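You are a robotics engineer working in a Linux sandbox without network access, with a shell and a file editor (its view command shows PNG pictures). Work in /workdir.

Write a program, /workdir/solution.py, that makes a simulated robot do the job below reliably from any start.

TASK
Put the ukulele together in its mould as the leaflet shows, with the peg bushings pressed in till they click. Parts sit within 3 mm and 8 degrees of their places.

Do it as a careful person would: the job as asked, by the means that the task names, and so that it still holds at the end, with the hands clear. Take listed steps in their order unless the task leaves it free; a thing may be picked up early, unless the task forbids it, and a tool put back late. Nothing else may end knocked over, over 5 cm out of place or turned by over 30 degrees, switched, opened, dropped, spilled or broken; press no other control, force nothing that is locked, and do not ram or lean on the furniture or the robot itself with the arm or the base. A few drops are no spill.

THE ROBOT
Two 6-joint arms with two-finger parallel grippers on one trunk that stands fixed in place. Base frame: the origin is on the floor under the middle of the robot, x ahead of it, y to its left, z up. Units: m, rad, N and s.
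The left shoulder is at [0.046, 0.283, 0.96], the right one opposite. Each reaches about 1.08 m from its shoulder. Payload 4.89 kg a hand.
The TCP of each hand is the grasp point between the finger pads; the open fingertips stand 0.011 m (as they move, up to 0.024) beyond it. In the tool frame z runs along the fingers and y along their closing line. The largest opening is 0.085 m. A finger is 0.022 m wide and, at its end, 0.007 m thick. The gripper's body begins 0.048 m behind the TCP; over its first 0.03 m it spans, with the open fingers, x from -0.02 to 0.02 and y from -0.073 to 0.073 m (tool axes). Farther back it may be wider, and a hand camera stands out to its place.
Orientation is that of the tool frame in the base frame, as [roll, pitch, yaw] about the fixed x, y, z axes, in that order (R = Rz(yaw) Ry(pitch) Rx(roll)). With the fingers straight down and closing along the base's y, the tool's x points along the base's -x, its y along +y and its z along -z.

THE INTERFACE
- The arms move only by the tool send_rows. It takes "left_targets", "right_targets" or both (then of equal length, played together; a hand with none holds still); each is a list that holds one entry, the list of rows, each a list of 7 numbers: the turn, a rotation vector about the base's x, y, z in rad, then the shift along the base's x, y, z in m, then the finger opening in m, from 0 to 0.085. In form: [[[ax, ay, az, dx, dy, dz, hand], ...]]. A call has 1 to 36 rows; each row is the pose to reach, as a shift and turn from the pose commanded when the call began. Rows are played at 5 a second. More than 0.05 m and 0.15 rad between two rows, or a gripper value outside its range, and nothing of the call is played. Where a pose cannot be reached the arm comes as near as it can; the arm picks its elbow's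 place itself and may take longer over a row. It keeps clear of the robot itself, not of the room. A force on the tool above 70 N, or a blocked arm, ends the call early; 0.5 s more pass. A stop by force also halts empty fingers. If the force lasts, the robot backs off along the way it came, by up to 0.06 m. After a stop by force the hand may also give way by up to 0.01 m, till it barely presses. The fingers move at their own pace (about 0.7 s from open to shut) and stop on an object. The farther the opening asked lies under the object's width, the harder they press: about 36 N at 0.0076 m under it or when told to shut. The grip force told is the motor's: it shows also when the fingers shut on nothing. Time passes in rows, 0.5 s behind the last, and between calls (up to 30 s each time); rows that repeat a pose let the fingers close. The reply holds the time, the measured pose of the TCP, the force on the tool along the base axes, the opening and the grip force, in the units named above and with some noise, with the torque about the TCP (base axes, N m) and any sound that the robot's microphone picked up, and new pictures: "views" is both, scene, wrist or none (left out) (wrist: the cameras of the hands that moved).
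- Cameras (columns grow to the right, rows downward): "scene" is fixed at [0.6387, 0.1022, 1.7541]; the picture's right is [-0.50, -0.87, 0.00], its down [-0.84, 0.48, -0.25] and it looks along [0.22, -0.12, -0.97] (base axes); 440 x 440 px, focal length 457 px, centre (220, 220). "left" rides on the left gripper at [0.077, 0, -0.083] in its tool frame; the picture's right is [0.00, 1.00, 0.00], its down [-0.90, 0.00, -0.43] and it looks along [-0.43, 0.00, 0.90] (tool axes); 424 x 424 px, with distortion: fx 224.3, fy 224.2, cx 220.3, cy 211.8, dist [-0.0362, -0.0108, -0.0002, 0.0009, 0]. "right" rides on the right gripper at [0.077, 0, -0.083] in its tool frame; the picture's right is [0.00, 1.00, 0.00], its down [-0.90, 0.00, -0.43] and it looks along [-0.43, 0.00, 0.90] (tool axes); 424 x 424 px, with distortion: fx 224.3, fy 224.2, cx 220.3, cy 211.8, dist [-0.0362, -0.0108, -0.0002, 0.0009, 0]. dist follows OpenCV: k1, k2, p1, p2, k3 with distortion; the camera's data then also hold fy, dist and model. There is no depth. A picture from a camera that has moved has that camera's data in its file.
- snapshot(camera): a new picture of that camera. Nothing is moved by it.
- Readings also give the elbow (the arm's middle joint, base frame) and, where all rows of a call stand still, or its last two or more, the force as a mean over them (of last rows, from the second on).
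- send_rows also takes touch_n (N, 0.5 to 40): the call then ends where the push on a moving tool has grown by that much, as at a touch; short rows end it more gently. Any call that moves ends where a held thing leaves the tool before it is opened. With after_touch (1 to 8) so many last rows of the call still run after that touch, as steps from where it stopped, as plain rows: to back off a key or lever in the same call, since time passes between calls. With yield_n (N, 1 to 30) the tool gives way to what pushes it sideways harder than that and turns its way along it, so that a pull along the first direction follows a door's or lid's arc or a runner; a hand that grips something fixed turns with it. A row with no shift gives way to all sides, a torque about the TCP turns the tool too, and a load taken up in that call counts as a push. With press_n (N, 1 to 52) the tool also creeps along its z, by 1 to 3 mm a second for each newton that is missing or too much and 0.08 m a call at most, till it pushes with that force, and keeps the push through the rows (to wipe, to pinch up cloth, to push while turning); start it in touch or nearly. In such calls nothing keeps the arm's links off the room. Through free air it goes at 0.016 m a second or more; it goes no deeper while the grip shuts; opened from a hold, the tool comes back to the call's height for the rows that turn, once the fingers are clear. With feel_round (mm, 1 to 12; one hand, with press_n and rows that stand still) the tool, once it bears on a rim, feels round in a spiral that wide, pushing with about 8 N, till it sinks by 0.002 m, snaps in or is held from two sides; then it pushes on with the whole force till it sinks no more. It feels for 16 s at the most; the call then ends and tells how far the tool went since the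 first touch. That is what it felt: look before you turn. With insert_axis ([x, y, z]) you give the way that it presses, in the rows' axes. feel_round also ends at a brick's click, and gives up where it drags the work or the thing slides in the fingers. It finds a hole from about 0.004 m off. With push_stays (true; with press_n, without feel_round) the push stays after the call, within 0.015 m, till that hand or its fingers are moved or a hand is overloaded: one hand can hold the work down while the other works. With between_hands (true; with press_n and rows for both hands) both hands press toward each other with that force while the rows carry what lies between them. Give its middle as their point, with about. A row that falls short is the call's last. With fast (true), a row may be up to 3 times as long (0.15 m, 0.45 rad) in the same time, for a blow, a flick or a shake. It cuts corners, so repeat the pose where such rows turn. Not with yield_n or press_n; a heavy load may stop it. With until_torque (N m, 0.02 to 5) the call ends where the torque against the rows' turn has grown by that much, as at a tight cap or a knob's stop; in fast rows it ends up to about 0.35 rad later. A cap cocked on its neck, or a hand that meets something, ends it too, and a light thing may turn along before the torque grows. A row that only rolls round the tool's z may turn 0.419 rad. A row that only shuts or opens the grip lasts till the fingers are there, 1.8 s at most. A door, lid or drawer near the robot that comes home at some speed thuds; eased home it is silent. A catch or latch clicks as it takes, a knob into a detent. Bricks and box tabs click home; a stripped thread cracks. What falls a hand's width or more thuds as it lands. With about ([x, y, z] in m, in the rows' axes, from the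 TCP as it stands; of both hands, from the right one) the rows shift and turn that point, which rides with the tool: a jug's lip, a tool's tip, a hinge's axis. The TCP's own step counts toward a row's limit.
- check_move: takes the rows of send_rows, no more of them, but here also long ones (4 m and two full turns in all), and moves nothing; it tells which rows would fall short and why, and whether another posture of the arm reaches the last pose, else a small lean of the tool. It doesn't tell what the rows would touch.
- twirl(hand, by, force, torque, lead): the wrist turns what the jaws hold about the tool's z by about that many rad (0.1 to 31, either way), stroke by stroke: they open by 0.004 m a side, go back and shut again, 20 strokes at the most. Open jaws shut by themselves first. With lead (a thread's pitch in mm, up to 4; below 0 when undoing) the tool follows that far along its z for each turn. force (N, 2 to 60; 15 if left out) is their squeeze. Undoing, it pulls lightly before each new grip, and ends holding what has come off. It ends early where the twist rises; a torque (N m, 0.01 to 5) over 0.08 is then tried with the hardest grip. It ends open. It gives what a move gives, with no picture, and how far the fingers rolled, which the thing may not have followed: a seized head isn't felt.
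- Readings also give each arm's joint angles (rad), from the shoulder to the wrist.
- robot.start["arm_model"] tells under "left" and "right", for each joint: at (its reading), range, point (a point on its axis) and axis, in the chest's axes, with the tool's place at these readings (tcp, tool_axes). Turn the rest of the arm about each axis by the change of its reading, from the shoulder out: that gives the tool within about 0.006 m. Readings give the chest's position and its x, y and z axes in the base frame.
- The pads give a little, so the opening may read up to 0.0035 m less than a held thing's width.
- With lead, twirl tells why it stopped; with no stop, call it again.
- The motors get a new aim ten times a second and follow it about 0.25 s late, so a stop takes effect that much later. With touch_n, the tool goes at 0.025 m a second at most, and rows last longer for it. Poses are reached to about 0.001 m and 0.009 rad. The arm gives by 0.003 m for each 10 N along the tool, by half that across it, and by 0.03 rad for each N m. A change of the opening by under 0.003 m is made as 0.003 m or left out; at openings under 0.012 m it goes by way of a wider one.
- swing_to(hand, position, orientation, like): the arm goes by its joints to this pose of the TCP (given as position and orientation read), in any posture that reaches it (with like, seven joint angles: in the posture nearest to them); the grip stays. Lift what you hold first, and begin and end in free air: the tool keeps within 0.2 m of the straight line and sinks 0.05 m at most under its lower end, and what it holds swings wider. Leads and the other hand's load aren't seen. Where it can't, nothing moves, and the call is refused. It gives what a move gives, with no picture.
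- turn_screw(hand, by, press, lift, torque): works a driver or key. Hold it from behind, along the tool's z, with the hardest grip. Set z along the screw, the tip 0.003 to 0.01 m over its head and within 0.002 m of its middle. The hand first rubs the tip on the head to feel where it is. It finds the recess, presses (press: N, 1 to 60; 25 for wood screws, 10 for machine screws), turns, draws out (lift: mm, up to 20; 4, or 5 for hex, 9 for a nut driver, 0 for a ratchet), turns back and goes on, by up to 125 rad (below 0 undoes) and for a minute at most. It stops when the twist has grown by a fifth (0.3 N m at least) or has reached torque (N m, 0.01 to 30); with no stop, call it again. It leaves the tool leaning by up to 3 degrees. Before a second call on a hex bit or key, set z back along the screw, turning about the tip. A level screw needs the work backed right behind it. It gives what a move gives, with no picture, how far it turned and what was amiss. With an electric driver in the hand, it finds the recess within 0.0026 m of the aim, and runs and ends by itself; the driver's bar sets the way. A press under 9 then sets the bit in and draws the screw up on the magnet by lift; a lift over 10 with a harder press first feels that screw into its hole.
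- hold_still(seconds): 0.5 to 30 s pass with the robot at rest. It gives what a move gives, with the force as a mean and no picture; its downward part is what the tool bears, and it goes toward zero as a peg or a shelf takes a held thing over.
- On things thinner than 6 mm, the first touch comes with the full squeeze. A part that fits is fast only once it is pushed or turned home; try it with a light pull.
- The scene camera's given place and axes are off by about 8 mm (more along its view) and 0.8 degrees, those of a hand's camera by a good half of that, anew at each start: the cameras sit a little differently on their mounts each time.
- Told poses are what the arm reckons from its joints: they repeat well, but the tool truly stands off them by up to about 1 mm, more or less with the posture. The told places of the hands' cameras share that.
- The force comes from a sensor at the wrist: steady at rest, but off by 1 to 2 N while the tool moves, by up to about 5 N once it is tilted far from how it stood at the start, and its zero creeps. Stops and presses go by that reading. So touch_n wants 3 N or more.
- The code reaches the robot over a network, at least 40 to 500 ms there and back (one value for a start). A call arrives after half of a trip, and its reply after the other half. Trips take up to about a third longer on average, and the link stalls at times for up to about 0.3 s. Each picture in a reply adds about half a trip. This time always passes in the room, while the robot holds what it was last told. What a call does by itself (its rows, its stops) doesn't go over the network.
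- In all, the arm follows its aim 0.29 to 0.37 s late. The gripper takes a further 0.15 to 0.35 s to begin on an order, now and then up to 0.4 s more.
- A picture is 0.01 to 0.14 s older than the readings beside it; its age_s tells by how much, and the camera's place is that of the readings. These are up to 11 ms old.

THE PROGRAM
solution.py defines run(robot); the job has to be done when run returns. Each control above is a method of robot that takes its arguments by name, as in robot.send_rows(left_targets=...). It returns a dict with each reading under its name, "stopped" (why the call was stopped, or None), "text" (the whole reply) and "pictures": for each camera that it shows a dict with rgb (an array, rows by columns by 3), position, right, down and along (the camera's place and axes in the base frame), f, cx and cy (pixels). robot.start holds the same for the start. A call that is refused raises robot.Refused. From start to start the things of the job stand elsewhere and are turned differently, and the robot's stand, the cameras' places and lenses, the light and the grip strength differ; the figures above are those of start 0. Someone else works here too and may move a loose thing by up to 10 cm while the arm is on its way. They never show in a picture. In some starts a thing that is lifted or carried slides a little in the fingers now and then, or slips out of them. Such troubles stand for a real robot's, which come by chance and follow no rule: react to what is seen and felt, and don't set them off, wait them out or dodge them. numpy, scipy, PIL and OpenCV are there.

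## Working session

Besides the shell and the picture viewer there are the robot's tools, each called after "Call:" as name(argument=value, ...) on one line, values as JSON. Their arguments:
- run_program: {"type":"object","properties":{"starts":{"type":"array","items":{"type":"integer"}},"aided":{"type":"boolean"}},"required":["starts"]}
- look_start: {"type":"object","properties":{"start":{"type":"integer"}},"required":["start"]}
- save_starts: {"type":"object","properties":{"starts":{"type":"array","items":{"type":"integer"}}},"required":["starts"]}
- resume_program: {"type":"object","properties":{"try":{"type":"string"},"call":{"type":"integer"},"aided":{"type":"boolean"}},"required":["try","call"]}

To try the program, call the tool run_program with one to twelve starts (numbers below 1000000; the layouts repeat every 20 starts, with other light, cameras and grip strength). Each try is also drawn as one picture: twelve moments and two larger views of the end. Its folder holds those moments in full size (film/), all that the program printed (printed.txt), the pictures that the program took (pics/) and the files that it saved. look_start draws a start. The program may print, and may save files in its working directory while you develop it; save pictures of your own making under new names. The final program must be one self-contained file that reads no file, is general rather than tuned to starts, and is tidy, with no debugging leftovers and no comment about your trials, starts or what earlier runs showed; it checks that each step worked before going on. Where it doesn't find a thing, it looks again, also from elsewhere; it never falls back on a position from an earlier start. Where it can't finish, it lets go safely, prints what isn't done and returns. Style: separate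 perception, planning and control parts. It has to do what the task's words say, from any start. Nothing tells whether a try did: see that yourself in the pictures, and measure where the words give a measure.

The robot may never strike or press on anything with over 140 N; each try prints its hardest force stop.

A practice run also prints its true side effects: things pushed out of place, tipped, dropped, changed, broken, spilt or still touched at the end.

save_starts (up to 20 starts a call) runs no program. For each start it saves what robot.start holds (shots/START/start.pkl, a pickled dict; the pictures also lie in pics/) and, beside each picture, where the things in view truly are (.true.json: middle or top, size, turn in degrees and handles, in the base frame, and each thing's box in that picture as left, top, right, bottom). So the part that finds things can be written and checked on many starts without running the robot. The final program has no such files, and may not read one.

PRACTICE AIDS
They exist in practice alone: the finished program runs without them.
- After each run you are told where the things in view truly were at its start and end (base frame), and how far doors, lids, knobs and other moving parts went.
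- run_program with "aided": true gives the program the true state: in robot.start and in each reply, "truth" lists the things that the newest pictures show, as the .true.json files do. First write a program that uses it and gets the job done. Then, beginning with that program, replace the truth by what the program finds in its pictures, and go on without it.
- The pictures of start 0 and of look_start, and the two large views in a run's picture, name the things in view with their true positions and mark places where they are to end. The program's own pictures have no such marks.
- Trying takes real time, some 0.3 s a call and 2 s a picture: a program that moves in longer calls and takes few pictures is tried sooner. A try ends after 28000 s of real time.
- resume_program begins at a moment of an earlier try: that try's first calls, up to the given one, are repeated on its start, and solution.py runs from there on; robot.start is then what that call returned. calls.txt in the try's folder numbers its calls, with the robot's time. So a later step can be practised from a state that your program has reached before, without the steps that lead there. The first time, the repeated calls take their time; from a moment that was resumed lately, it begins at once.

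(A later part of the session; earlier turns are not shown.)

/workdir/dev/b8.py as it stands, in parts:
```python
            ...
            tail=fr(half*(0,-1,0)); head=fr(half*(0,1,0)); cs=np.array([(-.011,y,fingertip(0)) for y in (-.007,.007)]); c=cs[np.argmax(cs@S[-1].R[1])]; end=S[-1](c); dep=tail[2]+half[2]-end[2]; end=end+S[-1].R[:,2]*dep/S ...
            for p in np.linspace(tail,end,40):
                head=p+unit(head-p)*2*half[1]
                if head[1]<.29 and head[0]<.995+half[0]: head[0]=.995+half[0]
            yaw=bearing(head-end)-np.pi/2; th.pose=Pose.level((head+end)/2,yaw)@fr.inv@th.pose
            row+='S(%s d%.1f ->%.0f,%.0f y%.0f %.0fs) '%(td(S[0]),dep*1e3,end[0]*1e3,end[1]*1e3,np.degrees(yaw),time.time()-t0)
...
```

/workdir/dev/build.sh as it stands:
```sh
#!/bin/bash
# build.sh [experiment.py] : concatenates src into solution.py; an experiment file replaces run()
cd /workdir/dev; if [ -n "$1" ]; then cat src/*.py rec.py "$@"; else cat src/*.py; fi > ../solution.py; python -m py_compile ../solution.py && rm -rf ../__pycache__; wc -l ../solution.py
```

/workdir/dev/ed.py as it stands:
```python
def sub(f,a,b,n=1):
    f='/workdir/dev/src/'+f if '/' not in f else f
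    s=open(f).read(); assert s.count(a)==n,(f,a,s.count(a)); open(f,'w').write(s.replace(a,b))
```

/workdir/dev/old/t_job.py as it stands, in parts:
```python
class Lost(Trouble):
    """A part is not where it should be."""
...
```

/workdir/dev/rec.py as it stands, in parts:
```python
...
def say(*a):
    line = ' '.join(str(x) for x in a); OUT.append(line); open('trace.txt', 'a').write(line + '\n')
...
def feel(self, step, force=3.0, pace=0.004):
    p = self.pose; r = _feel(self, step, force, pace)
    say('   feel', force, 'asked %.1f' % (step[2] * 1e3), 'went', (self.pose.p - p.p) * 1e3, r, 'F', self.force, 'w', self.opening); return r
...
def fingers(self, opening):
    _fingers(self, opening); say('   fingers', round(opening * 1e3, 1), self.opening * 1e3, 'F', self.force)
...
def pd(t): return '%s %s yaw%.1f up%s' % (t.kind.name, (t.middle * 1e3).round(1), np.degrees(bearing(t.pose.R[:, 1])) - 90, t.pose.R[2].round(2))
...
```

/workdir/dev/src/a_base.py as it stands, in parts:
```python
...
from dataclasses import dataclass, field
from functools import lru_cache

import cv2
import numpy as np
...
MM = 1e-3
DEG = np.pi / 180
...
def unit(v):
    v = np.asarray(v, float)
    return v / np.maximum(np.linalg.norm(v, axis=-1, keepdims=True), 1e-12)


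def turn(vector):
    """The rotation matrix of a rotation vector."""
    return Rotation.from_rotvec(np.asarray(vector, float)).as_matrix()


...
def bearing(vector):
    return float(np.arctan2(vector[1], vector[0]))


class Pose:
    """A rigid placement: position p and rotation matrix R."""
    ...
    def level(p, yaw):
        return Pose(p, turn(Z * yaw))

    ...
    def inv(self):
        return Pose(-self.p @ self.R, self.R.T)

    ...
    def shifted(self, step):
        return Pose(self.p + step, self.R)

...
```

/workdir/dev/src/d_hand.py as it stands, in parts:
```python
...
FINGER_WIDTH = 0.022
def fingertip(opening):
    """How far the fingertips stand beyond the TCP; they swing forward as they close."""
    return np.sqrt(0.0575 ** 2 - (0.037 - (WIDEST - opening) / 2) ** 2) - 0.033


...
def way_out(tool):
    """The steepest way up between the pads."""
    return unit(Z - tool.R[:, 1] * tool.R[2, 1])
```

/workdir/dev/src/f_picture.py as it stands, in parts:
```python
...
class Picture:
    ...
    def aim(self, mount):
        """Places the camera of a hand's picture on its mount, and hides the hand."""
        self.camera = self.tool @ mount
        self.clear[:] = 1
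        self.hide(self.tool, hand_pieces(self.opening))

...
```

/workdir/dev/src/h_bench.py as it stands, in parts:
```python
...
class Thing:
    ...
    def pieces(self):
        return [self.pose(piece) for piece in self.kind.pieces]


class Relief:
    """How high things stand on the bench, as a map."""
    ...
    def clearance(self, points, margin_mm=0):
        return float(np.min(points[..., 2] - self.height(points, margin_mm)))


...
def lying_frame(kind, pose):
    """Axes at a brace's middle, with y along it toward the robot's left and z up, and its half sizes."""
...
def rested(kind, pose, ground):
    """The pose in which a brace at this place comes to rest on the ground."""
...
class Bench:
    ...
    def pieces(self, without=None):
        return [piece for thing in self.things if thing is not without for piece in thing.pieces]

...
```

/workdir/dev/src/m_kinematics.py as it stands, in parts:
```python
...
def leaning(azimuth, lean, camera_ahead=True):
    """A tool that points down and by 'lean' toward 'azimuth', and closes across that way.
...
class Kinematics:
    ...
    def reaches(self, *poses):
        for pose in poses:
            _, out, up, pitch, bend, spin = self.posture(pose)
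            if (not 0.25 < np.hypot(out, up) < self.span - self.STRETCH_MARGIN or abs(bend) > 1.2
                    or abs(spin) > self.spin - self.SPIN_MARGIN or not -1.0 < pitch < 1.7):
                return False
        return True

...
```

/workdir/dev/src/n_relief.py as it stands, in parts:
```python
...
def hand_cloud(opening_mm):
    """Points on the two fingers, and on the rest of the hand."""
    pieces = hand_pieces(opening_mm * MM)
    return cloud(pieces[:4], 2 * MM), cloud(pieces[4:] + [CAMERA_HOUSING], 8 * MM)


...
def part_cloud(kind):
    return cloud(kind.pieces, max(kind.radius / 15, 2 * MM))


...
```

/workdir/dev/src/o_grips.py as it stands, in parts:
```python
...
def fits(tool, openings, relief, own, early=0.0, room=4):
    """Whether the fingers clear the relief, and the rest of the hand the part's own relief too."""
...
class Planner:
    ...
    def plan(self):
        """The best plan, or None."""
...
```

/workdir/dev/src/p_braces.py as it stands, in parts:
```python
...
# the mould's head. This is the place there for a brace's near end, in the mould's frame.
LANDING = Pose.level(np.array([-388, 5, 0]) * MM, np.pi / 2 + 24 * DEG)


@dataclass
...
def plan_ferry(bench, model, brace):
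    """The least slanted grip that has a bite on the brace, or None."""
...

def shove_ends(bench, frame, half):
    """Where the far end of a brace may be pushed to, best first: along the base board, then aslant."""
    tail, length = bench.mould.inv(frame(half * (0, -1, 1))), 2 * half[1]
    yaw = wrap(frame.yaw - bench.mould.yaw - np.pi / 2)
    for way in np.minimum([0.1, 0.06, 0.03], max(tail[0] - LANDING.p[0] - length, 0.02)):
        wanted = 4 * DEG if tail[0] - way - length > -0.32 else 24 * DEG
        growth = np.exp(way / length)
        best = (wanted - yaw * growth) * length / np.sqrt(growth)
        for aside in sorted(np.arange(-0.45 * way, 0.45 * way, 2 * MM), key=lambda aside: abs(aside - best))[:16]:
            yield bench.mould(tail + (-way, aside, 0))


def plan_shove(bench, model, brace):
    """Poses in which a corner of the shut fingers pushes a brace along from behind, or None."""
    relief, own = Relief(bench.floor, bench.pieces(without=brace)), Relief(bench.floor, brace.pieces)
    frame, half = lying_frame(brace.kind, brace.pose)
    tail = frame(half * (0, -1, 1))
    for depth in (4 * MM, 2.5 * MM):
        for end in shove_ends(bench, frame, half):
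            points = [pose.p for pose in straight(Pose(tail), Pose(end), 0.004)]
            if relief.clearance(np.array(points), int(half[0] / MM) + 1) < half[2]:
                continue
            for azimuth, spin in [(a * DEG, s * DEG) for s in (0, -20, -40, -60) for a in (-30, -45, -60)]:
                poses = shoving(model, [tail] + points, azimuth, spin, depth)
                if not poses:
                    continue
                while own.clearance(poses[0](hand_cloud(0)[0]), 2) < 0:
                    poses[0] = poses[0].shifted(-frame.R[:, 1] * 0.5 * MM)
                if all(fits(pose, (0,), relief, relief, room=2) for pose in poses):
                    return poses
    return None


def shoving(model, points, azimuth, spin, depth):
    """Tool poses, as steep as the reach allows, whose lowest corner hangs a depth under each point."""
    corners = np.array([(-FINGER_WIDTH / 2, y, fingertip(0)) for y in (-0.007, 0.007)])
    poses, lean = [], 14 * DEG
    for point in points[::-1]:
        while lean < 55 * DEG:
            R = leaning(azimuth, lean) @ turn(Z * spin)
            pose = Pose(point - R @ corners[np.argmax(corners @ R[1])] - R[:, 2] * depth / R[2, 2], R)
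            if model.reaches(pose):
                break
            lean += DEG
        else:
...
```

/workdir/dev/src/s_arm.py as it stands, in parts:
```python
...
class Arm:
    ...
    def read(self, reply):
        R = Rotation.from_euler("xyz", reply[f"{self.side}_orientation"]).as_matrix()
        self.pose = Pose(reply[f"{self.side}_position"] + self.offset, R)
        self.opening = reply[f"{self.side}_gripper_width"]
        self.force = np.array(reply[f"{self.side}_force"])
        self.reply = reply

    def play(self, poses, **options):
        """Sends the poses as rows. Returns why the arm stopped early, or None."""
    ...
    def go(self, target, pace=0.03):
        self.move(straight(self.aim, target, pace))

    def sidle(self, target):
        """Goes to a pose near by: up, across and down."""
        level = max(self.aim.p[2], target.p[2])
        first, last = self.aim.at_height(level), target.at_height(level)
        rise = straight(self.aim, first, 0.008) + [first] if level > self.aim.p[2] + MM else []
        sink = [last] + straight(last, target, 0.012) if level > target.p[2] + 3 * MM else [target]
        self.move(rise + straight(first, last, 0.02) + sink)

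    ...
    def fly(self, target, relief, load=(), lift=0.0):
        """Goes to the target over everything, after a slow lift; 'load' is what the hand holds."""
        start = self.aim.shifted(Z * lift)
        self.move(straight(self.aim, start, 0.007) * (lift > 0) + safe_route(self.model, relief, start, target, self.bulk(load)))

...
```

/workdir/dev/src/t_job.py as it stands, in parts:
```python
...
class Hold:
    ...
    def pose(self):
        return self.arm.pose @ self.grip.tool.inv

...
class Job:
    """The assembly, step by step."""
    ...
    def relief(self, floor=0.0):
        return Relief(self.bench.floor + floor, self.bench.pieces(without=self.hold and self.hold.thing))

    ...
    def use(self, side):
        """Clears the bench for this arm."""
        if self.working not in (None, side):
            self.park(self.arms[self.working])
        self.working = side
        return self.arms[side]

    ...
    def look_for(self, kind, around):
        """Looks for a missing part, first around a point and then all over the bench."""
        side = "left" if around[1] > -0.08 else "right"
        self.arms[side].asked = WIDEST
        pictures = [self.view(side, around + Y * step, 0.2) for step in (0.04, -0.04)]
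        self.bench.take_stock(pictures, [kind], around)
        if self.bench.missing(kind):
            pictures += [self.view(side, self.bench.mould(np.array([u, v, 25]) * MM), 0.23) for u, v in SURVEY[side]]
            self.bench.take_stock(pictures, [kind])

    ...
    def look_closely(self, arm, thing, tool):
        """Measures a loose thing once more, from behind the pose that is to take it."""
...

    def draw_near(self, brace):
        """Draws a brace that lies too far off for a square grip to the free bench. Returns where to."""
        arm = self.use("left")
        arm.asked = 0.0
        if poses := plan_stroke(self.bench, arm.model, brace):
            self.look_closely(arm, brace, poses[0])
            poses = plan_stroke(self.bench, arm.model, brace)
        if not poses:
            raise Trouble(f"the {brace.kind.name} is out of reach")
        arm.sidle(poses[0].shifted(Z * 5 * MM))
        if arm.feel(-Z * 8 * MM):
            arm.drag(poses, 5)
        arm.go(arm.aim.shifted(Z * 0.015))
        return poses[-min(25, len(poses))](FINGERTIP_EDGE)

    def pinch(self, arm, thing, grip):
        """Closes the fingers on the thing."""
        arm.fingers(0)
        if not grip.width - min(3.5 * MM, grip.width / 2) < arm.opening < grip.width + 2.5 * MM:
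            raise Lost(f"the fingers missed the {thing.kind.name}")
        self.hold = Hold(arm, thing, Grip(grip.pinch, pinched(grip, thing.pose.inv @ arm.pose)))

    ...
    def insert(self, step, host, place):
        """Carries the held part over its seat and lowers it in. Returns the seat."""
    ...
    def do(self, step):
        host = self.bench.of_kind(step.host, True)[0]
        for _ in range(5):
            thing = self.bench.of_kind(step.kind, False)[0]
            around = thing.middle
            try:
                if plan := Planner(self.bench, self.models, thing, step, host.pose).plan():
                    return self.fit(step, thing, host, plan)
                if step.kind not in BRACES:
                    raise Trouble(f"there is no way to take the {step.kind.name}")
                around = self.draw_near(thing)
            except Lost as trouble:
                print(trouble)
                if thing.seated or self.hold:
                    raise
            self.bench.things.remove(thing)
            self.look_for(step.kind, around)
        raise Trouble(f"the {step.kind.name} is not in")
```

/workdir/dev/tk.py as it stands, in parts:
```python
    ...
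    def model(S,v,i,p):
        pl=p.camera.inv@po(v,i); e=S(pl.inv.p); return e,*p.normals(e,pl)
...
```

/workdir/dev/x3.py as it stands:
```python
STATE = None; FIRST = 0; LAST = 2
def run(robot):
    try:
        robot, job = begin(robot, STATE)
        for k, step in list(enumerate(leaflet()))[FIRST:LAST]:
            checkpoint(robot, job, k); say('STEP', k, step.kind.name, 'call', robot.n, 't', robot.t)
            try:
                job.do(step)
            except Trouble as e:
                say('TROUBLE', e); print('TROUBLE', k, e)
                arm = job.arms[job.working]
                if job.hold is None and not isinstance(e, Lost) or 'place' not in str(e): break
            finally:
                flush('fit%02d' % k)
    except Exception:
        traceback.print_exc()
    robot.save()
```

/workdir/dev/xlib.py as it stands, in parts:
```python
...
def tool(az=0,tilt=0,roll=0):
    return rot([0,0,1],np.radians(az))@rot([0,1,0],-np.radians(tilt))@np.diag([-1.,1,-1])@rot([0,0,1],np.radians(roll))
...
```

```bash
cd /workdir/dev; python - <<'E'
from ed import sub
sub('src/p_braces.py','int(half[0] / MM) + 1) < half[2]','int(half[0] / MM) - 1) < half[2]')
s=open('src/t_job.py').read()
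a=s.index('    def draw_near('); b=s.index('    def pinch(')
s=s[:a]+'''    def ferry(self, arm, brace, plan):
        """Takes a brace aslant and sets it down on the free bench."""
        arm.asked, way = plan.opening, way_out(plan.tool) * 0.016
        arm.sidle(plan.tool.shifted(way))
        if arm.feel(-way):
            arm.go(arm.aim.shifted(Z * 0.7 * MM))
        arm.fingers(0)
        if not 4 * MM < arm.opening < 14 * MM:
            raise Lost(f"the fingers missed the {brace.kind.name}")
        load = (arm.pose.inv @ brace.pose)(part_cloud(brace.kind))
        arm.fly(plan.landing.shifted(Z * 0.012), self.relief(), load, lift=0.014)
        arm.feel(-Z * 0.018, force=2.5)
        brace.pose = arm.pose @ plan.tool.inv @ brace.pose
        arm.fingers(0.022)
        arm.go(arm.aim.shifted(way), 0.008)

    def shove(self, arm, brace, poses):
        """Pushes a brace along from behind."""
        arm.sidle(poses[0].shifted(Z * 0.012))
        if not arm.feel(-Z * 0.012):
            arm.play(poses[1:], touch_n=8)
        brace.pose = brace.pose.shifted((arm.pose.p - poses[0].p) * (1, 1, 0))
        arm.go(arm.aim.shifted(Z * 0.015), 0.008)

    def bring_near(self, brace):
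        """Brings a brace that lies too far off for a square grip nearer to the free bench."""
        arm = self.use("left")
        for has_looked in (False, True):
            ferry = plan_ferry(self.bench, arm.model, brace)
            shove = None if ferry else plan_shove(self.bench, arm.model, brace)
            if not ferry and not shove:
                raise Lost(f"the {brace.kind.name} is out of reach")
            arm.asked = ferry.opening if ferry else 0.0
            if not has_looked:
                self.look_closely(arm, brace, ferry.tool if ferry else shove[0])
        if ferry:
            self.ferry(arm, brace, ferry)
        else:
            self.shove(arm, brace, shove)

'''+s[b:]
s=s.replace('around = self.draw_near(thing)','self.bring_near(thing)\n                around = thing.middle').replace('for _ in range(5):','for _ in range(8):')
s=s.replace('around + Y * step, 0.2) for step in (0.04, -0.04)]','around + (X + Y) * step, 0.2) for step in (0.025, -0.045)]')
open('src/t_job.py','w').write(s)
s=open('rec.py').read()
s+='''_ferry, _shove = Job.ferry, Job.shove
def td(T): return 'lean%.0f az%.0f' % (np.degrees(np.arccos(-T.R[2, 2])), np.degrees(bearing(T.R[:, 2])))
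def ferry(self, arm, brace, plan):
    say('  ferry', pd(brace), td(plan.tool), 'roll%.0f' % np.degrees(np.arcsin(abs(plan.tool.R[2, 1]))), 'call', self.robot.n); _ferry(self, arm, brace, plan)
def shove(self, arm, brace, poses):
    say('  shove', pd(brace), td(poses[0]), (poses[-1].p - poses[0].p) * 1e3, 'call', self.robot.n); _shove(self, arm, brace, poses)
Job.ferry, Job.shove = ferry, shove
'''
open('rec.py','w').write(s)
E
./build.sh x3.py; python b8.py | cut -c1-210 | sed 's/|| F roll[0-9]* y[0-9]* w[0-9.]* bite[0-9.]* lean[0-9]* az-[0-9]*$//' | grep -E '^(14|17|4|7) '
```

```text
2133 ../solution.py
4 || S(lean26 az-30 d4.0 ->1015,154 y-0 0s) S(lean21 az-30 d4.0 ->1042,254 y19 0s) F roll0 y52 w12.5 bite9.7 lean24 az-71 
7 || S(lean26 az-45 d4.0 ->1009,161 y4 0s) S(lean21 az-45 d4.0 ->1030,261 y24 0s) F roll0 y45 w12.5 bite9.7 lean8 az-66 
14 || S(lean35 az-60 d4.0 ->1008,84 y1 3s) S(lean30 az-60 d4.0 ->1013,144 y4 1s) NONE 
17 || S(lean37 az-60 d2.5 ->1006,125 y4 3s) S(lean19 az-30 d4.0 ->1029,225 y21 0s) F roll0 y48 w12.5 bite9.7 lean16 az-69 
```

Call:
run_program(starts=[20,22,34])

```text
start 20: the program ran to its end; ended at 281 s after 110 calls; force stops 0; side effects: none; picture: runs/031_start20/film.png
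truly, at the start (base frame, m): short brace middle [1.025, 0.117, 0.754], turned 1.0 degrees; long brace middle [1.074, 0.113, 0.754], turned 5.0 degrees; soundboard middle [0.757, 0.241, 0.756], turned -90.0 degrees; ukulele neck middle [0.885, 0.194, 0.768], turned -90.0 degrees; fretboard middle [0.701, -0.131, 0.754], turned -90.0 degrees; bridge middle [0.699, 0.05, 0.744], turned 20.0 degrees; tuning peg middle [0.813, 0.055, 0.769], turned -90.0 degrees; bridge pin middle [0.777, 0.06, 0.759], turned -90.0 degrees; tuning peg middle [0.813, 0.013, 0.769], turned -90.0 degrees; bridge pin middle [0.777, 0.026, 0.759], turned -90.0 degrees; tuning peg middle [0.813, -0.029, 0.769], turned -90.0 degrees; bridge pin middle [0.777, -0.008, 0.759], turned -90.0 degrees; tuning peg middle [0.813, -0.071, 0.769], turned -90.0 degrees; bridge pin middle [0.777, -0.042, 0.759], turned -90.0 degrees; string nut middle [0.777, -0.115, 0.756], turned 0.0 degrees; saddle middle [0.777, -0.2, 0.756], turned 0.0 degrees
truly, at the end (base frame, m): short brace middle [0.96, -0.047, 0.798], turned 90.0 degrees; long brace middle [0.952, -0.19, 0.784], turned -173.0 degrees; soundboard middle [0.757, 0.241, 0.756], turned -90.0 degrees; ukulele neck middle [0.885, 0.194, 0.768], turned -90.0 degrees; fretboard middle [0.701, -0.131, 0.754], turned -90.0 degrees; bridge middle [0.699, 0.05, 0.744], turned 20.0 degrees; tuning peg middle [0.813, 0.055, 0.769], turned -90.0 degrees; bridge pin middle [0.777, 0.06, 0.759], turned -90.0 degrees; tuning peg middle [0.813, 0.013, 0.769], turned -90.0 degrees; bridge pin middle [0.777, 0.026, 0.759], turned -90.0 degrees; tuning peg middle [0.813, -0.029, 0.769], turned -90.0 degrees; bridge pin middle [0.777, -0.008, 0.759], turned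 -90.0 degrees; tuning peg middle [0.813, -0.071, 0.769], turned -90.0 degrees; bridge pin middle [0.777, -0.042, 0.759], turned -90.0 degrees; string nut middle [0.777, -0.115, 0.756], turned 0.0 degrees; saddle middle [0.777, -0.2, 0.756], turned 0.0 degrees
the long brace is not in its place
TROUBLE 1 the long brace is not in its place

start 22: the program ran to its end; ended at 369 s after 128 calls; force stops 0; side effects: none; picture: runs/031_start22/film.png
truly, at the start (base frame, m): short brace middle [1.008, 0.144, 0.746], turned -3.0 degrees; long brace middle [1.072, 0.089, 0.754], turned 8.0 degrees; soundboard middle [0.752, 0.24, 0.756], turned -94.0 degrees; ukulele neck middle [0.885, 0.194, 0.768], turned -90.0 degrees; fretboard middle [0.703, -0.128, 0.754], turned -87.0 degrees; bridge middle [0.702, 0.05, 0.744], turned -17.0 degrees; tuning peg middle [0.813, 0.055, 0.769], turned -90.0 degrees; bridge pin middle [0.777, 0.06, 0.759], turned -90.0 degrees; tuning peg middle [0.813, 0.013, 0.769], turned -90.0 degrees; tuning peg middle [0.813, -0.029, 0.769], turned -90.0 degrees; tuning peg middle [0.813, -0.071, 0.769], turned -90.0 degrees; string nut middle [0.777, -0.115, 0.756], turned 0.0 degrees; saddle middle [0.777, -0.2, 0.756], turned 0.0 degrees; peg bushing middle [0.806, -0.11, 0.759], turned -84.0 degrees; peg bushing middle [0.806, -0.157, 0.759], turned -111.0 degrees; peg bushing middle [0.817, -0.201, 0.759], turned -93.0 degrees
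truly, at the end (base frame, m): short brace middle [1.007, 0.238, 0.746], turned 0.0 degrees; long brace middle [1.072, 0.089, 0.754], turned 8.0 degrees; soundboard middle [0.752, 0.24, 0.756], turned -94.0 degrees; ukulele neck middle [0.885, 0.194, 0.768], turned -90.0 degrees; fretboard middle [0.703, -0.128, 0.754], turned -87.0 degrees; bridge middle [0.702, 0.05, 0.744], turned -17.0 degrees; string nut middle [0.777, -0.115, 0.756], turned 0.0 degrees; saddle middle [0.777, -0.2, 0.756], turned 0.0 degrees; peg bushing middle [0.806, -0.11, 0.759], turned -84.0 degrees; peg bushing middle [0.806, -0.157, 0.759], turned -111.0 degrees; peg bushing middle [0.817, -0.201, 0.759], turned -93.0 degrees; peg bushing middle [0.804, -0.231, 0.759], turned -97.0 degrees; tortoiseshell scratchplate middle [0.898, 0.512, 0.753], turned -90.0 degrees; dome knob middle [0.749, 0.414, 0.749], turned -90.0 degrees; output jack middle [0.753, 0.474, 0.755], turned -90.0 degrees; dome knob middle [0.697, 0.414, 0.749], turned -90.0 degrees
TROUBLE 0 the short brace is not in

start 34: the program ran to its end; ended at 218 s after 72 calls; force stops 0; side effects: none; picture: runs/031_start34/film.png
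truly, at the start (base frame, m): short brace middle [1.009, 0.115, 0.743], turned 2.0 degrees; long brace middle [1.072, 0.14, 0.754], turned -4.0 degrees; soundboard middle [0.757, 0.241, 0.756], turned -90.0 degrees; ukulele neck middle [0.885, 0.194, 0.768], turned -90.0 degrees; fretboard middle [0.701, -0.131, 0.754], turned -90.0 degrees; bridge middle [0.683, 0.065, 0.744], turned 27.0 degrees; tuning peg middle [0.813, 0.055, 0.769], turned -90.0 degrees; tuning peg middle [0.813, 0.013, 0.769], turned -90.0 degrees; tuning peg middle [0.813, -0.029, 0.769], turned -90.0 degrees; tuning peg middle [0.813, -0.071, 0.769], turned -90.0 degrees; string nut middle [0.777, -0.115, 0.756], turned 0.0 degrees; saddle middle [0.777, -0.2, 0.756], turned 0.0 degrees; peg bushing middle [0.808, -0.118, 0.759], turned -101.0 degrees; peg bushing middle [0.821, -0.157, 0.759], turned -81.0 degrees; peg bushing middle [0.813, -0.195, 0.759], turned -90.0 degrees; peg bushing middle [0.813, -0.231, 0.759], turned -90.0 degrees
truly, at the end (base frame, m): short brace middle [1.008, 0.203, 0.743], turned -177.0 degrees; long brace middle [1.072, 0.14, 0.754], turned -4.0 degrees; soundboard middle [0.757, 0.241, 0.756], turned -90.0 degrees; ukulele neck middle [0.885, 0.194, 0.768], turned -90.0 degrees; fretboard middle [0.701, -0.131, 0.754], turned -90.0 degrees; bridge middle [0.683, 0.065, 0.744], turned 27.0 degrees; tuning peg middle [0.813, 0.055, 0.769], turned -90.0 degrees; bridge pin middle [0.777, 0.06, 0.759], turned -90.0 degrees; tuning peg middle [0.813, 0.013, 0.769], turned -90.0 degrees; bridge pin middle [0.777, 0.026, 0.759], turned -90.0 degrees; tuning peg middle [0.813, -0.029, 0.769], turned -90.0 degrees; bridge pin middle [0.777, -0.008, 0.759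], turned -90.0 degrees; tuning peg middle [0.813, -0.071, 0.769], turned -90.0 degrees; string nut middle [0.777, -0.115, 0.756], turned 0.0 degrees; saddle middle [0.777, -0.2, 0.756], turned 0.0 degrees; peg bushing middle [0.808, -0.118, 0.759], turned -101.0 degrees
the short brace is out of reach
the short brace is out of reach
the short brace is out of reach
the short brace is out of reach
the short brace is out of reach
the short brace is out of reach
TROUBLE 0 the short brace is not in
```

```bash
cd /workdir/runs; cut -c1-190 031_start20/trace.txt; echo; cut -c1-190 031_start22/trace.txt | head -40; echo; cut -c1-190 031_start34/trace.txt | head -24
```

```text
missing []
STEP 0 short brace call 19 t 37.7
   relocate [-0.5   0.41 -0.2   1.3  -1.85  0.6 ] sd [0.1  0.13 0.23 5.19 5.9  2.21] m0.85 n281
  ferry short brace [1024.9  116.4  754.2] yaw1.0 up[ 0.01 -0.    1.  ] lean23 az-20 roll21 call 24
   feel 3.0 asked -14.9 went [  5.4  -0.3 -14.6] False F [-0.5 -0.3  0.8] w 0.0133
   fingers 0.0 7.2 F [-1.4 -0.2  2.3]
   feel 2.5 asked -18.0 went [  0.4   0.1 -12. ] True F [0.1 0.1 1.7] w 0.0067
   fingers 22.0 22.0 F [-0.1 -0.5  1.3]
   look_for [990.9  326.52 746.75] ['short brace [992.1 326.7 745.9] yaw23.7 up[ 0. -0.  1.]']
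  plan left short brace [992.1 326.7 745.9] yaw23.7 up[ 0. -0.  1.] | A [0 0] w7 lean30 az-66 | A [0 0] w7 lean30 az-0 call 35
   relocate [-0.54  0.26 -0.16  3.66 -1.78  0.41] sd [0.04 0.14 0.23 5.25 5.86 0.84] m0.80 n304
   feel 4 asked -12.9 went [  0.1  -0.1 -13.1] False F [-0.8 -0.2  0.1] w 0.0159
   fingers 0.0 6.7 F [-0.7  0.   0.3]
   measure_held [  0.22   0.03  -0.16 -14.44  -8.17   0.1 ] sd [ 0.25  0.04  0.39  5.3  13.14  1.04] m1.00 n132
   measure_host [-0.18 -0.07 -0.09  1.42  0.01 -0.35] sd [0.06 0.07 0.18 1.61 1.63 0.62] m1.00 n119
   settle 1 [ 0.11 -0.23 -0.4   0.12  0.04 -0.25]
   feel 4 asked -15.7 went [ -0.2   0.3 -14.7] False F [ 0.  -0.2  2.8] w 0.0067
   lower True [ 0.15  0.15 -0.83]
   fingers 12.7 12.8 F [-0.6 -0.8  0.6]
   measure_host [ 0.02  0.14  0.03  2.2  -0.95  0.17] sd [0.05 0.08 0.14 1.44 1.44 0.72] m1.00 n146
   measure_seated [-0.05  0.5  -0.61  1.82  0.04 -1.89] sd [0.04 0.16 0.31 4.79 5.23 1.04] m0.96 n147
STEP 1 long brace call 51 t 137.1
   relocate [-0.15  0.24 -0.67 -0.14  0.09 -1.04] sd [0.21 0.22 0.39 6.44 5.39 3.36] m0.94 n363
  ferry long brace [1074.7  112.3  752. ] yaw5.4 up[-0.    0.03  1.  ] lean33 az-39 roll25 call 56
   feel 3.0 asked -14.5 went [  7.    0.2 -14.8] False F [-0.6 -0.7  0.3] w 0.0128
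   fingers 0.0 7.2 F [-0.6 -1.   0.4]
   feel 2.5 asked -18.0 went [ 0.3 -0.1 -9. ] True F [-0.1 -0.2  1.2] w 0.0072
   fingers 22.0 22.0 F [-0.6 -0.1  0.9]
   look_for [998.08 310.06 749.89] ['long brace [1000.  310.  746.] yaw24.4 up[ 0. -0.  1.]']
  plan right long brace [1000.  310.  746.] yaw24.4 up[ 0. -0.  1.] | A [ 0 60] w7 lean46 az-66 | A [  0 -10] w7 lean34 az-0 call 67
   relocate [-0.43  0.14 -0.46 -3.   -3.56 -0.69] sd [0.04 0.15 0.36 4.07 5.89 0.7 ] m0.84 n342
   feel 4 asked -13.3 went [ -0.1   0.  -13. ] False F [-1.2 -1.  -0.2] w 0.0165
   fingers 0.0 7.2 F [-1.2 -0.9 -0.2]
   measure_held [ 0.21 -0.02 -0.05 -8.3   4.65 -2.16] sd [0.16 0.06 0.39 3.95 3.33 0.72] m1.00 n248
   fingers 0.0 7.2 F [ 1.6 -0.5 -1.2]
   fingers 19.2 18.8 F [-0.9 -0.2 -1.1]
   measure_held [ 0.02  0.09 -0.15 -0.14 -5.62  2.27] sd [ 0.51  0.05  0.38  8.68 10.71  0.71] m1.00 n184
   measure_host [-0.2   0.26 -0.27 -0.38  0.17  0.88] sd [0.08 0.14 0.15 1.97 1.54 1.29] m0.96 n134
   settle 2 [-0.15  0.03 -0.31 -0.15 -0.06  0.31]
   feel 4 asked -15.7 went [-0.1  0.  -3.1] True F [ 2.1 -0.5  1.8] w 0.0067
   push (8.0, 8) went [0. 0. 0.] F [ 1.1 -0.9  7.7] 
   ! the right tool went since the first touch: [-0.0011, -0.0005, -0.0057] stopped in row 2 (right hand): it sank and bears again, or is held from two sides; the commanded pose is now the m
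   round (1,) went [-0.7 -0.5 -5.8] F [ 2.2 -0.7  2.2] dt 7.1
   push (8.0, 5) went [ 0.  -0.1 -0.1] F [ 1.7 -1.1  7.9] 
   push (1, 9) went [-0.2 -0.2  1.2] F [ 2.3 -0.5  1.1] 
   lower False [ 0.89 -1.37  6.29]
   measure_held [ -2.16  -0.01  -0.27   0.09 -14.17   1.48] sd [ 0.58  0.05  0.39  8.68 11.29  0.78] m0.96 n188
   measure_host [-0.1   0.18  0.06 -0.3   0.33  0.7 ] sd [0.08 0.14 0.16 1.97 1.54 1.3 ] m0.96 n136
   settle 8 [-0.48  0.11  0.18 -0.48 -0.34 -0.19]
   feel 4 asked -15.7 went [-0.2  0.1 -9.7] True F [ 1.9 -0.4  1.8] w 0.0067
   push (8.0, 8) went [ 0.1  0.3 -3. ] F [-2.1 -1.9  8.2] 
   push (1, 9) went [0.1 0.1 0.4] F [-0.7 -1.4  1.3] 
   lower True [-0.35 -0.61  1.82]
   fingers 12.7 12.8 F [ 1.8 -0.9  1.2]
   measure_host [-0.18  0.02  0.1  -0.16 -0.27  0.63] sd [0.06 0.09 0.11 1.47 1.05 0.99] m0.98 n182
   measure_seated [ 0.57 -0.3   0.    0.03  0.06 12.45] sd [0.1  0.56 0.47 5.07 5.23 1.59] m0.30 n168
TROUBLE the long brace is not in its place

missing []
STEP 0 short brace call 19 t 34.3
   relocate [-0.28 -0.07 -0.21  0.91 -0.23 -0.51] sd [0.05 0.14 0.14 3.39 6.9  0.76] m0.81 n289
  shove short brace [1008.6  143.7  745.5] yaw-183.5 up[-0.  0.  1.] lean31 az-60 [ 13.95 100.65   0.03] call 24
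   feel 3.0 asked -12.0 went [ -0.3  -0.2 -11.7] False F [ 0.3 -0.6  0.2] w 0.0
   look_for [1022.79  244.49  745.46] ['short brace [1009.8  191.9  745.1] yaw-182.7 up[0. 0. 1.]']
   relocate [-0.12  0.02  0.09  2.48 -0.31 -0.5 ] sd [0.04 0.13 0.15 3.55 6.17 0.79] m0.82 n294
  shove short brace [1009.9  191.9  745.2] yaw-182.7 up[0.   0.01 1.  ] lean24 az-45 [ 29.18 102.48  -0.01] call 36
   feel 3.0 asked -12.0 went [  0.   -0.2 -12.5] False F [ 0.7 -0.6  0.3] w 0.0
   look_for [1039.31  294.3   745.17] ['short brace [1009.7  206.8  745.3] yaw-183.1 up[-0.  0.  1.]']
   relocate [ 0.01 -0.2   0.2  -1.71  0.77 -0.06] sd [0.04 0.11 0.14 3.55 5.85 0.78] m0.85 n298
  shove short brace [1009.7  207.   745.5] yaw-183.1 up[-0.  0.  1.] lean25 az-30 [ 43.22 102.97  -0.01] call 49
   feel 3.0 asked -12.0 went [ -0.3   0.2 -12. ] False F [ 0.4 -0.9  1. ] w 0.0
   look_for [1053.13  310.18  745.55] ['short brace [1009.4  211.   746. ] yaw-182.8 up[ 0. -0.  1.]']
   relocate [-0.09  0.26 -0.89  3.1  -0.44 -0.25] sd [0.04 0.14 0.14 3.66 5.9  0.76] m0.87 n298
  shove short brace [1009.5  210.7  745.1] yaw-182.8 up[0. 0. 1.] lean25 az-30 [ 43.2  102.97  -0.  ] call 63
   feel 3.0 asked -12.0 went [  0.1   0.3 -12.3] False F [0.9 0.  0.7] w 0.0
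   look_for [1052.39  313.71  745.13] ['short brace [1009.2  214.2  746.3] yaw-183.2 up[ 0. -0.  1.]']
   relocate [ 0.13  0.05 -0.26  1.36 -0.08  0.07] sd [0.04 0.13 0.14 3.68 6.18 0.79] m0.86 n298
  shove short brace [1009.   214.1  746. ] yaw-183.2 up[ 0. -0.  1.] lean25 az-30 [ 45.25 103.47   0.  ] call 77
   feel 3.0 asked -12.0 went [ -0.2   0.  -12.3] False F [ 0.5 -0.8  1.2] w 0.0
   look_for [1054.19  317.89  746.02] ['short brace [1009.1  217.6  745.8] yaw-183.1 up[0. 0. 1.]']
   relocate [ 0.01  0.29 -0.08  0.38 -2.21  0.49] sd [0.04 0.14 0.14 3.58 6.04 0.77] m0.85 n301
  shove short brace [1009.1  217.3  745.7] yaw-183.0 up[0. 0. 1.] lean24 az-30 [ 43.24 103.47  -0.01] call 91
   feel 3.0 asked -12.0 went [  0.2  -0.1 -12.5] False F [ 0.5 -0.7  1. ] w 0.0
   look_for [1052.21  320.39  745.69] ['short brace [1008.8  223.8  745.8] yaw-181.9 up[0. 0. 1.]']
   relocate [ 0.24  0.21 -0.31 -0.42 -1.83 -0.17] sd [0.04 0.13 0.14 3.56 6.25 0.75] m0.84 n297
  shove short brace [1008.5  223.6  745.5] yaw-181.9 up[0. 0. 1.] lean23 az-30 [ 39.59 102.56  -0.01] call 105
   feel 3.0 asked -12.0 went [ -0.3   0.3 -12.5] False F [ 1.  -0.7  0.9] w 0.0
   look_for [1048.11  326.34  745.5 ] ['short brace [1008.3  229.8  745.5] yaw-181.4 up[0. 0. 1.]']
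   relocate [ 0.13  0.34 -0.27 -0.53 -2.87  0.54] sd [0.04 0.12 0.14 3.55 6.08 0.76] m0.87 n297
  shove short brace [1008.2  229.5  745.2] yaw-181.4 up[0. 0. 1.] lean23 az-30 [38.2  96.67 -0.01] call 119
   feel 3.0 asked -12.0 went [  0.   -0.1 -12.3] False F [ 1.  -0.5  0.8] w 0.0
   look_for [1045.89  325.96  745.21] ['short brace [1007.9  238.4  745.8] yaw-0.0 up[ 0. -0.  1.]']
TROUBLE the short brace is not in

missing []
STEP 0 short brace call 19 t 40.8
   relocate [ 0.26  0.3   0.05  2.7  -1.97 -0.93] sd [0.07 0.14 0.34 5.69 6.8  1.47] m0.83 n185
  shove short brace [1008.   114.8  743.2] yaw-178.4 up[-1.    0.    0.01] lean35 az-60 [ 0.3  59.69  0.21] call 24
   feel 3.0 asked -12.0 went [ -0.3   0.1 -11.8] False F [ 0.5 -1.4  0.1] w 0.0
   look_for [1008.38  174.48  743.18] ['short brace [1007.6  173.8  743.1] yaw-179.0 up[-1. -0.  0.]']
   relocate [ 0.22  0.14 -0.2  -3.   -4.61  1.16] sd [0.04 0.15 0.2  3.86 6.67 1.01] m0.93 n294
  shove short brace [1007.4  173.7  742.9] yaw-178.9 up[-1.   -0.    0.01] lean21 az-30 [ 4.8  32.31 -0.02] call 36
   feel 3.0 asked -12.0 went [  0.1   0.  -12. ] False F [ 0.2 -0.4 -0.3] w 0.0
   look_for [1012.35  206.12  742.87] ['short brace [1007.6  202.8  743.2] yaw2.2 up[-1. -0. -0.]']
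   look_for [1007.57  202.85  743.22] ['short brace [1007.5  202.8  743. ] yaw-177.8 up[-1.  0.  0.]']
   look_for [1007.53  202.82  742.96] ['short brace [1007.6  202.8  743. ] yaw2.2 up[-1.  0. -0.]']
   look_for [1007.62  202.85  743.02] ['short brace [1007.6  202.7  743.4] yaw2.3 up[-1. -0.  0.]']
   relocate [-0.28  0.1  -0.72  1.35 -4.55 -0.2 ] sd [0.04 0.17 0.16 4.27 6.48 0.97] m0.88 n310
   look_for [1007.59  202.72  743.38] ['short brace [1007.4  202.9  742.8] yaw-177.8 up[-1.  0.  0.]']
   look_for [1007.44  202.91  742.84] ['short brace [1007.5  202.9  742.8] yaw2.3 up[-1. -0. -0.]']
   look_for [1007.52  202.9   742.81] ['short brace [1007.4  202.8  743.1] yaw2.3 up[-1.  0.  0.]']
TROUBLE the short brace is not in
```

```bash
cd /workdir/dev; python - <<'E'
s=open('src/p_braces.py').read()
a=s.index('def shove_ends(')
s=s[:a]+'''def plan_shove(bench, model, brace):
    """Poses in which a corner of the shut fingers pushes a brace lengthwise from behind, or None."""
    relief, own = Relief(bench.floor, bench.pieces(without=brace)), Relief(bench.floor, brace.pieces)
    frame, half = lying_frame(brace.kind, brace.pose)
    tail, way = frame(half * (0, -1, 1)), unit(frame.R[:, 1] * (1, 1, 0))
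    length = np.clip(bench.mould.inv(tail)[0] - 2 * half[1] - SHOVE_GOAL, 0.02, 0.12)
    points = tail + np.outer(np.linspace(0, length, int(length / 0.004) + 1), way)
    best = []
    for depth, spin, azimuth in product((4 * MM, 2.5 * MM), (0, -20, -40, -60), (-30, -45, -60, -15)):
        poses = list(shoving(model, points, azimuth * DEG, spin * DEG, depth))
        while poses and own.clearance(poses[0](hand_cloud(0)[0]), 2) < 0:
            poses.insert(0, poses[0].shifted(-way * 0.5 * MM))
            del poses[1:-len(points)]
        poses = list(takewhile(lambda pose: fits(pose, (0,), relief, relief, room=2), poses))
        if len(poses) > len(best) + 2:
            best = poses
    return best or None


def shoving(model, points, azimuth, spin, depth):
    """Tool poses, as steep as the reach allows, whose foremost corner hangs a depth under each point."""
    corners = np.array([(-FINGER_WIDTH / 2, y, fingertip(0)) for y in (-0.007, 0.007)])
    for point in points:
        for lean in np.arange(10, 55) * DEG:
            R = leaning(azimuth, lean) @ turn(Z * spin)
            pose = Pose(point - R @ corners[np.argmax(corners @ R[1])] - R[:, 2] * depth / R[2, 2], R)
            if model.reaches(pose):
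                yield pose
                break
        else:
            return
'''
s=s.replace('''np.pi / 2 + 24 * DEG)
''','''np.pi / 2 + 24 * DEG)
SHOVE_GOAL = -330 * MM
''')
open('src/p_braces.py','w').write(s)
from ed import sub
sub('src/a_base.py','from functools import lru_cache\n','from functools import lru_cache\nfrom itertools import product, takewhile\n')
s=open('b8.py').read()
s=s.replace('''            for p in np.linspace(tail,end,40):
                head=p+unit(head-p)*2*half[1]
                if head[1]<.29 and head[0]<.995+half[0]: head[0]=.995+half[0]
''','''            head=end+unit((head-tail)*(1,1,0))*2*half[1]
            if head[0]<.995+half[0]: head[0]=.995+half[0]
            if half[2]*2<end[2]-b.floor: head[2]=end[2]=b.floor+half[2]
''').replace("th.pose=Pose.level((head+end)/2,yaw)@fr.inv@th.pose","th.pose=rested(th.kind,Pose.level((head+end)/2,yaw)@fr.inv@th.pose,Relief(b.floor,b.pieces(without=th)))")
open('b8.py','w').write(s)
E
./build.sh x3.py; python b8.py | cut -c1-210 | sed 's/|| F roll[0-9]* y[0-9]* w[0-9.]* bite[0-9.]* lean[0-9]* az-[0-9]*$//'
```

```text
2118 ../solution.py
0 || F roll13 y56 w12.6 bite7.5 lean34 az-69 
1 || S(lean23 az-30 d4.0 ->1027,202 y-9 2s) F roll16 y41 w12.7 bite6.2 lean16 az-9 
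2 || S(lean25 az-45 d4.0 ->1011,203 y-3 2s) F roll10 y41 w12.5 bite8.0 lean10 az-3 
3 || S(lean28 az-45 d4.0 ->1011,200 y1 2s) F roll7 y48 w12.5 bite8.6 lean17 az-66 
4 || S(lean26 az-30 d4.0 ->1012,174 y-3 2s) F roll11 y52 w12.5 bite6.7 lean26 az-70 
5 || S(lean25 az-30 d4.0 ->1015,184 y-3 2s) F roll11 y48 w12.5 bite7.8 lean19 az-59 
6 || S(lean20 az-15 d4.0 ->1012,203 y-7 2s) F roll12 y41 w12.5 bite7.5 lean12 az-7 
7 || S(lean26 az-45 d4.0 ->1007,203 y4 2s) F roll3 y52 w12.5 bite9.2 lean24 az-79 
8 || S(lean20 az-30 d4.0 ->1026,200 y-16 2s) F roll19 y33 w12.9 bite5.3 lean19 az-16 
9 || F roll22 y-3 w13.6 bite5.7 lean23 az-21 
10 || S(lean25 az-15 d4.0 ->1001,199 y1 2s) F roll4 y52 w12.5 bite6.7 lean24 az-80 
11 || S(lean26 az-30 d4.0 ->1029,203 y-6 3s) F roll15 y37 w12.6 bite6.5 lean17 az-35 
12 || S(lean26 az-30 d4.0 ->1028,201 y-6 3s) F roll15 y41 w12.6 bite6.5 lean15 az-6 
13 || S(lean24 az-30 d4.0 ->1026,202 y-8 3s) F roll16 y41 w12.7 bite6.2 lean16 az-8 
14 || S(lean35 az-60 d2.5 ->1008,134 y2 2s) S(lean27 az-60 d2.5 ->1007,179 y2 1s) S(lean16 az-15 d4.0 ->1006,191 y2 1s) F roll5 y59 w15.6 bite2.5 lean40 az-82 
15 || S(lean28 az-45 d4.0 ->1006,175 y0 2s) S(lean16 az-15 d4.0 ->1006,204 y0 1s) F roll6 y48 w12.5 bite8.7 lean17 az-70 
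16 || F roll18 y0 w13.2 bite6.5 lean24 az-40 
17 || S(lean37 az-60 d2.5 ->1001,141 y0 2s) S(lean17 az-15 d4.0 ->1001,204 y0 1s) F roll5 y48 w12.5 bite8.9 lean17 az-73 
18 || F roll22 y-3 w13.6 bite5.7 lean23 az-24 
19 || S(lean22 az-30 d4.0 ->1026,203 y-7 2s) F roll15 y41 w12.6 bite6.5 lean15 az-7 
```

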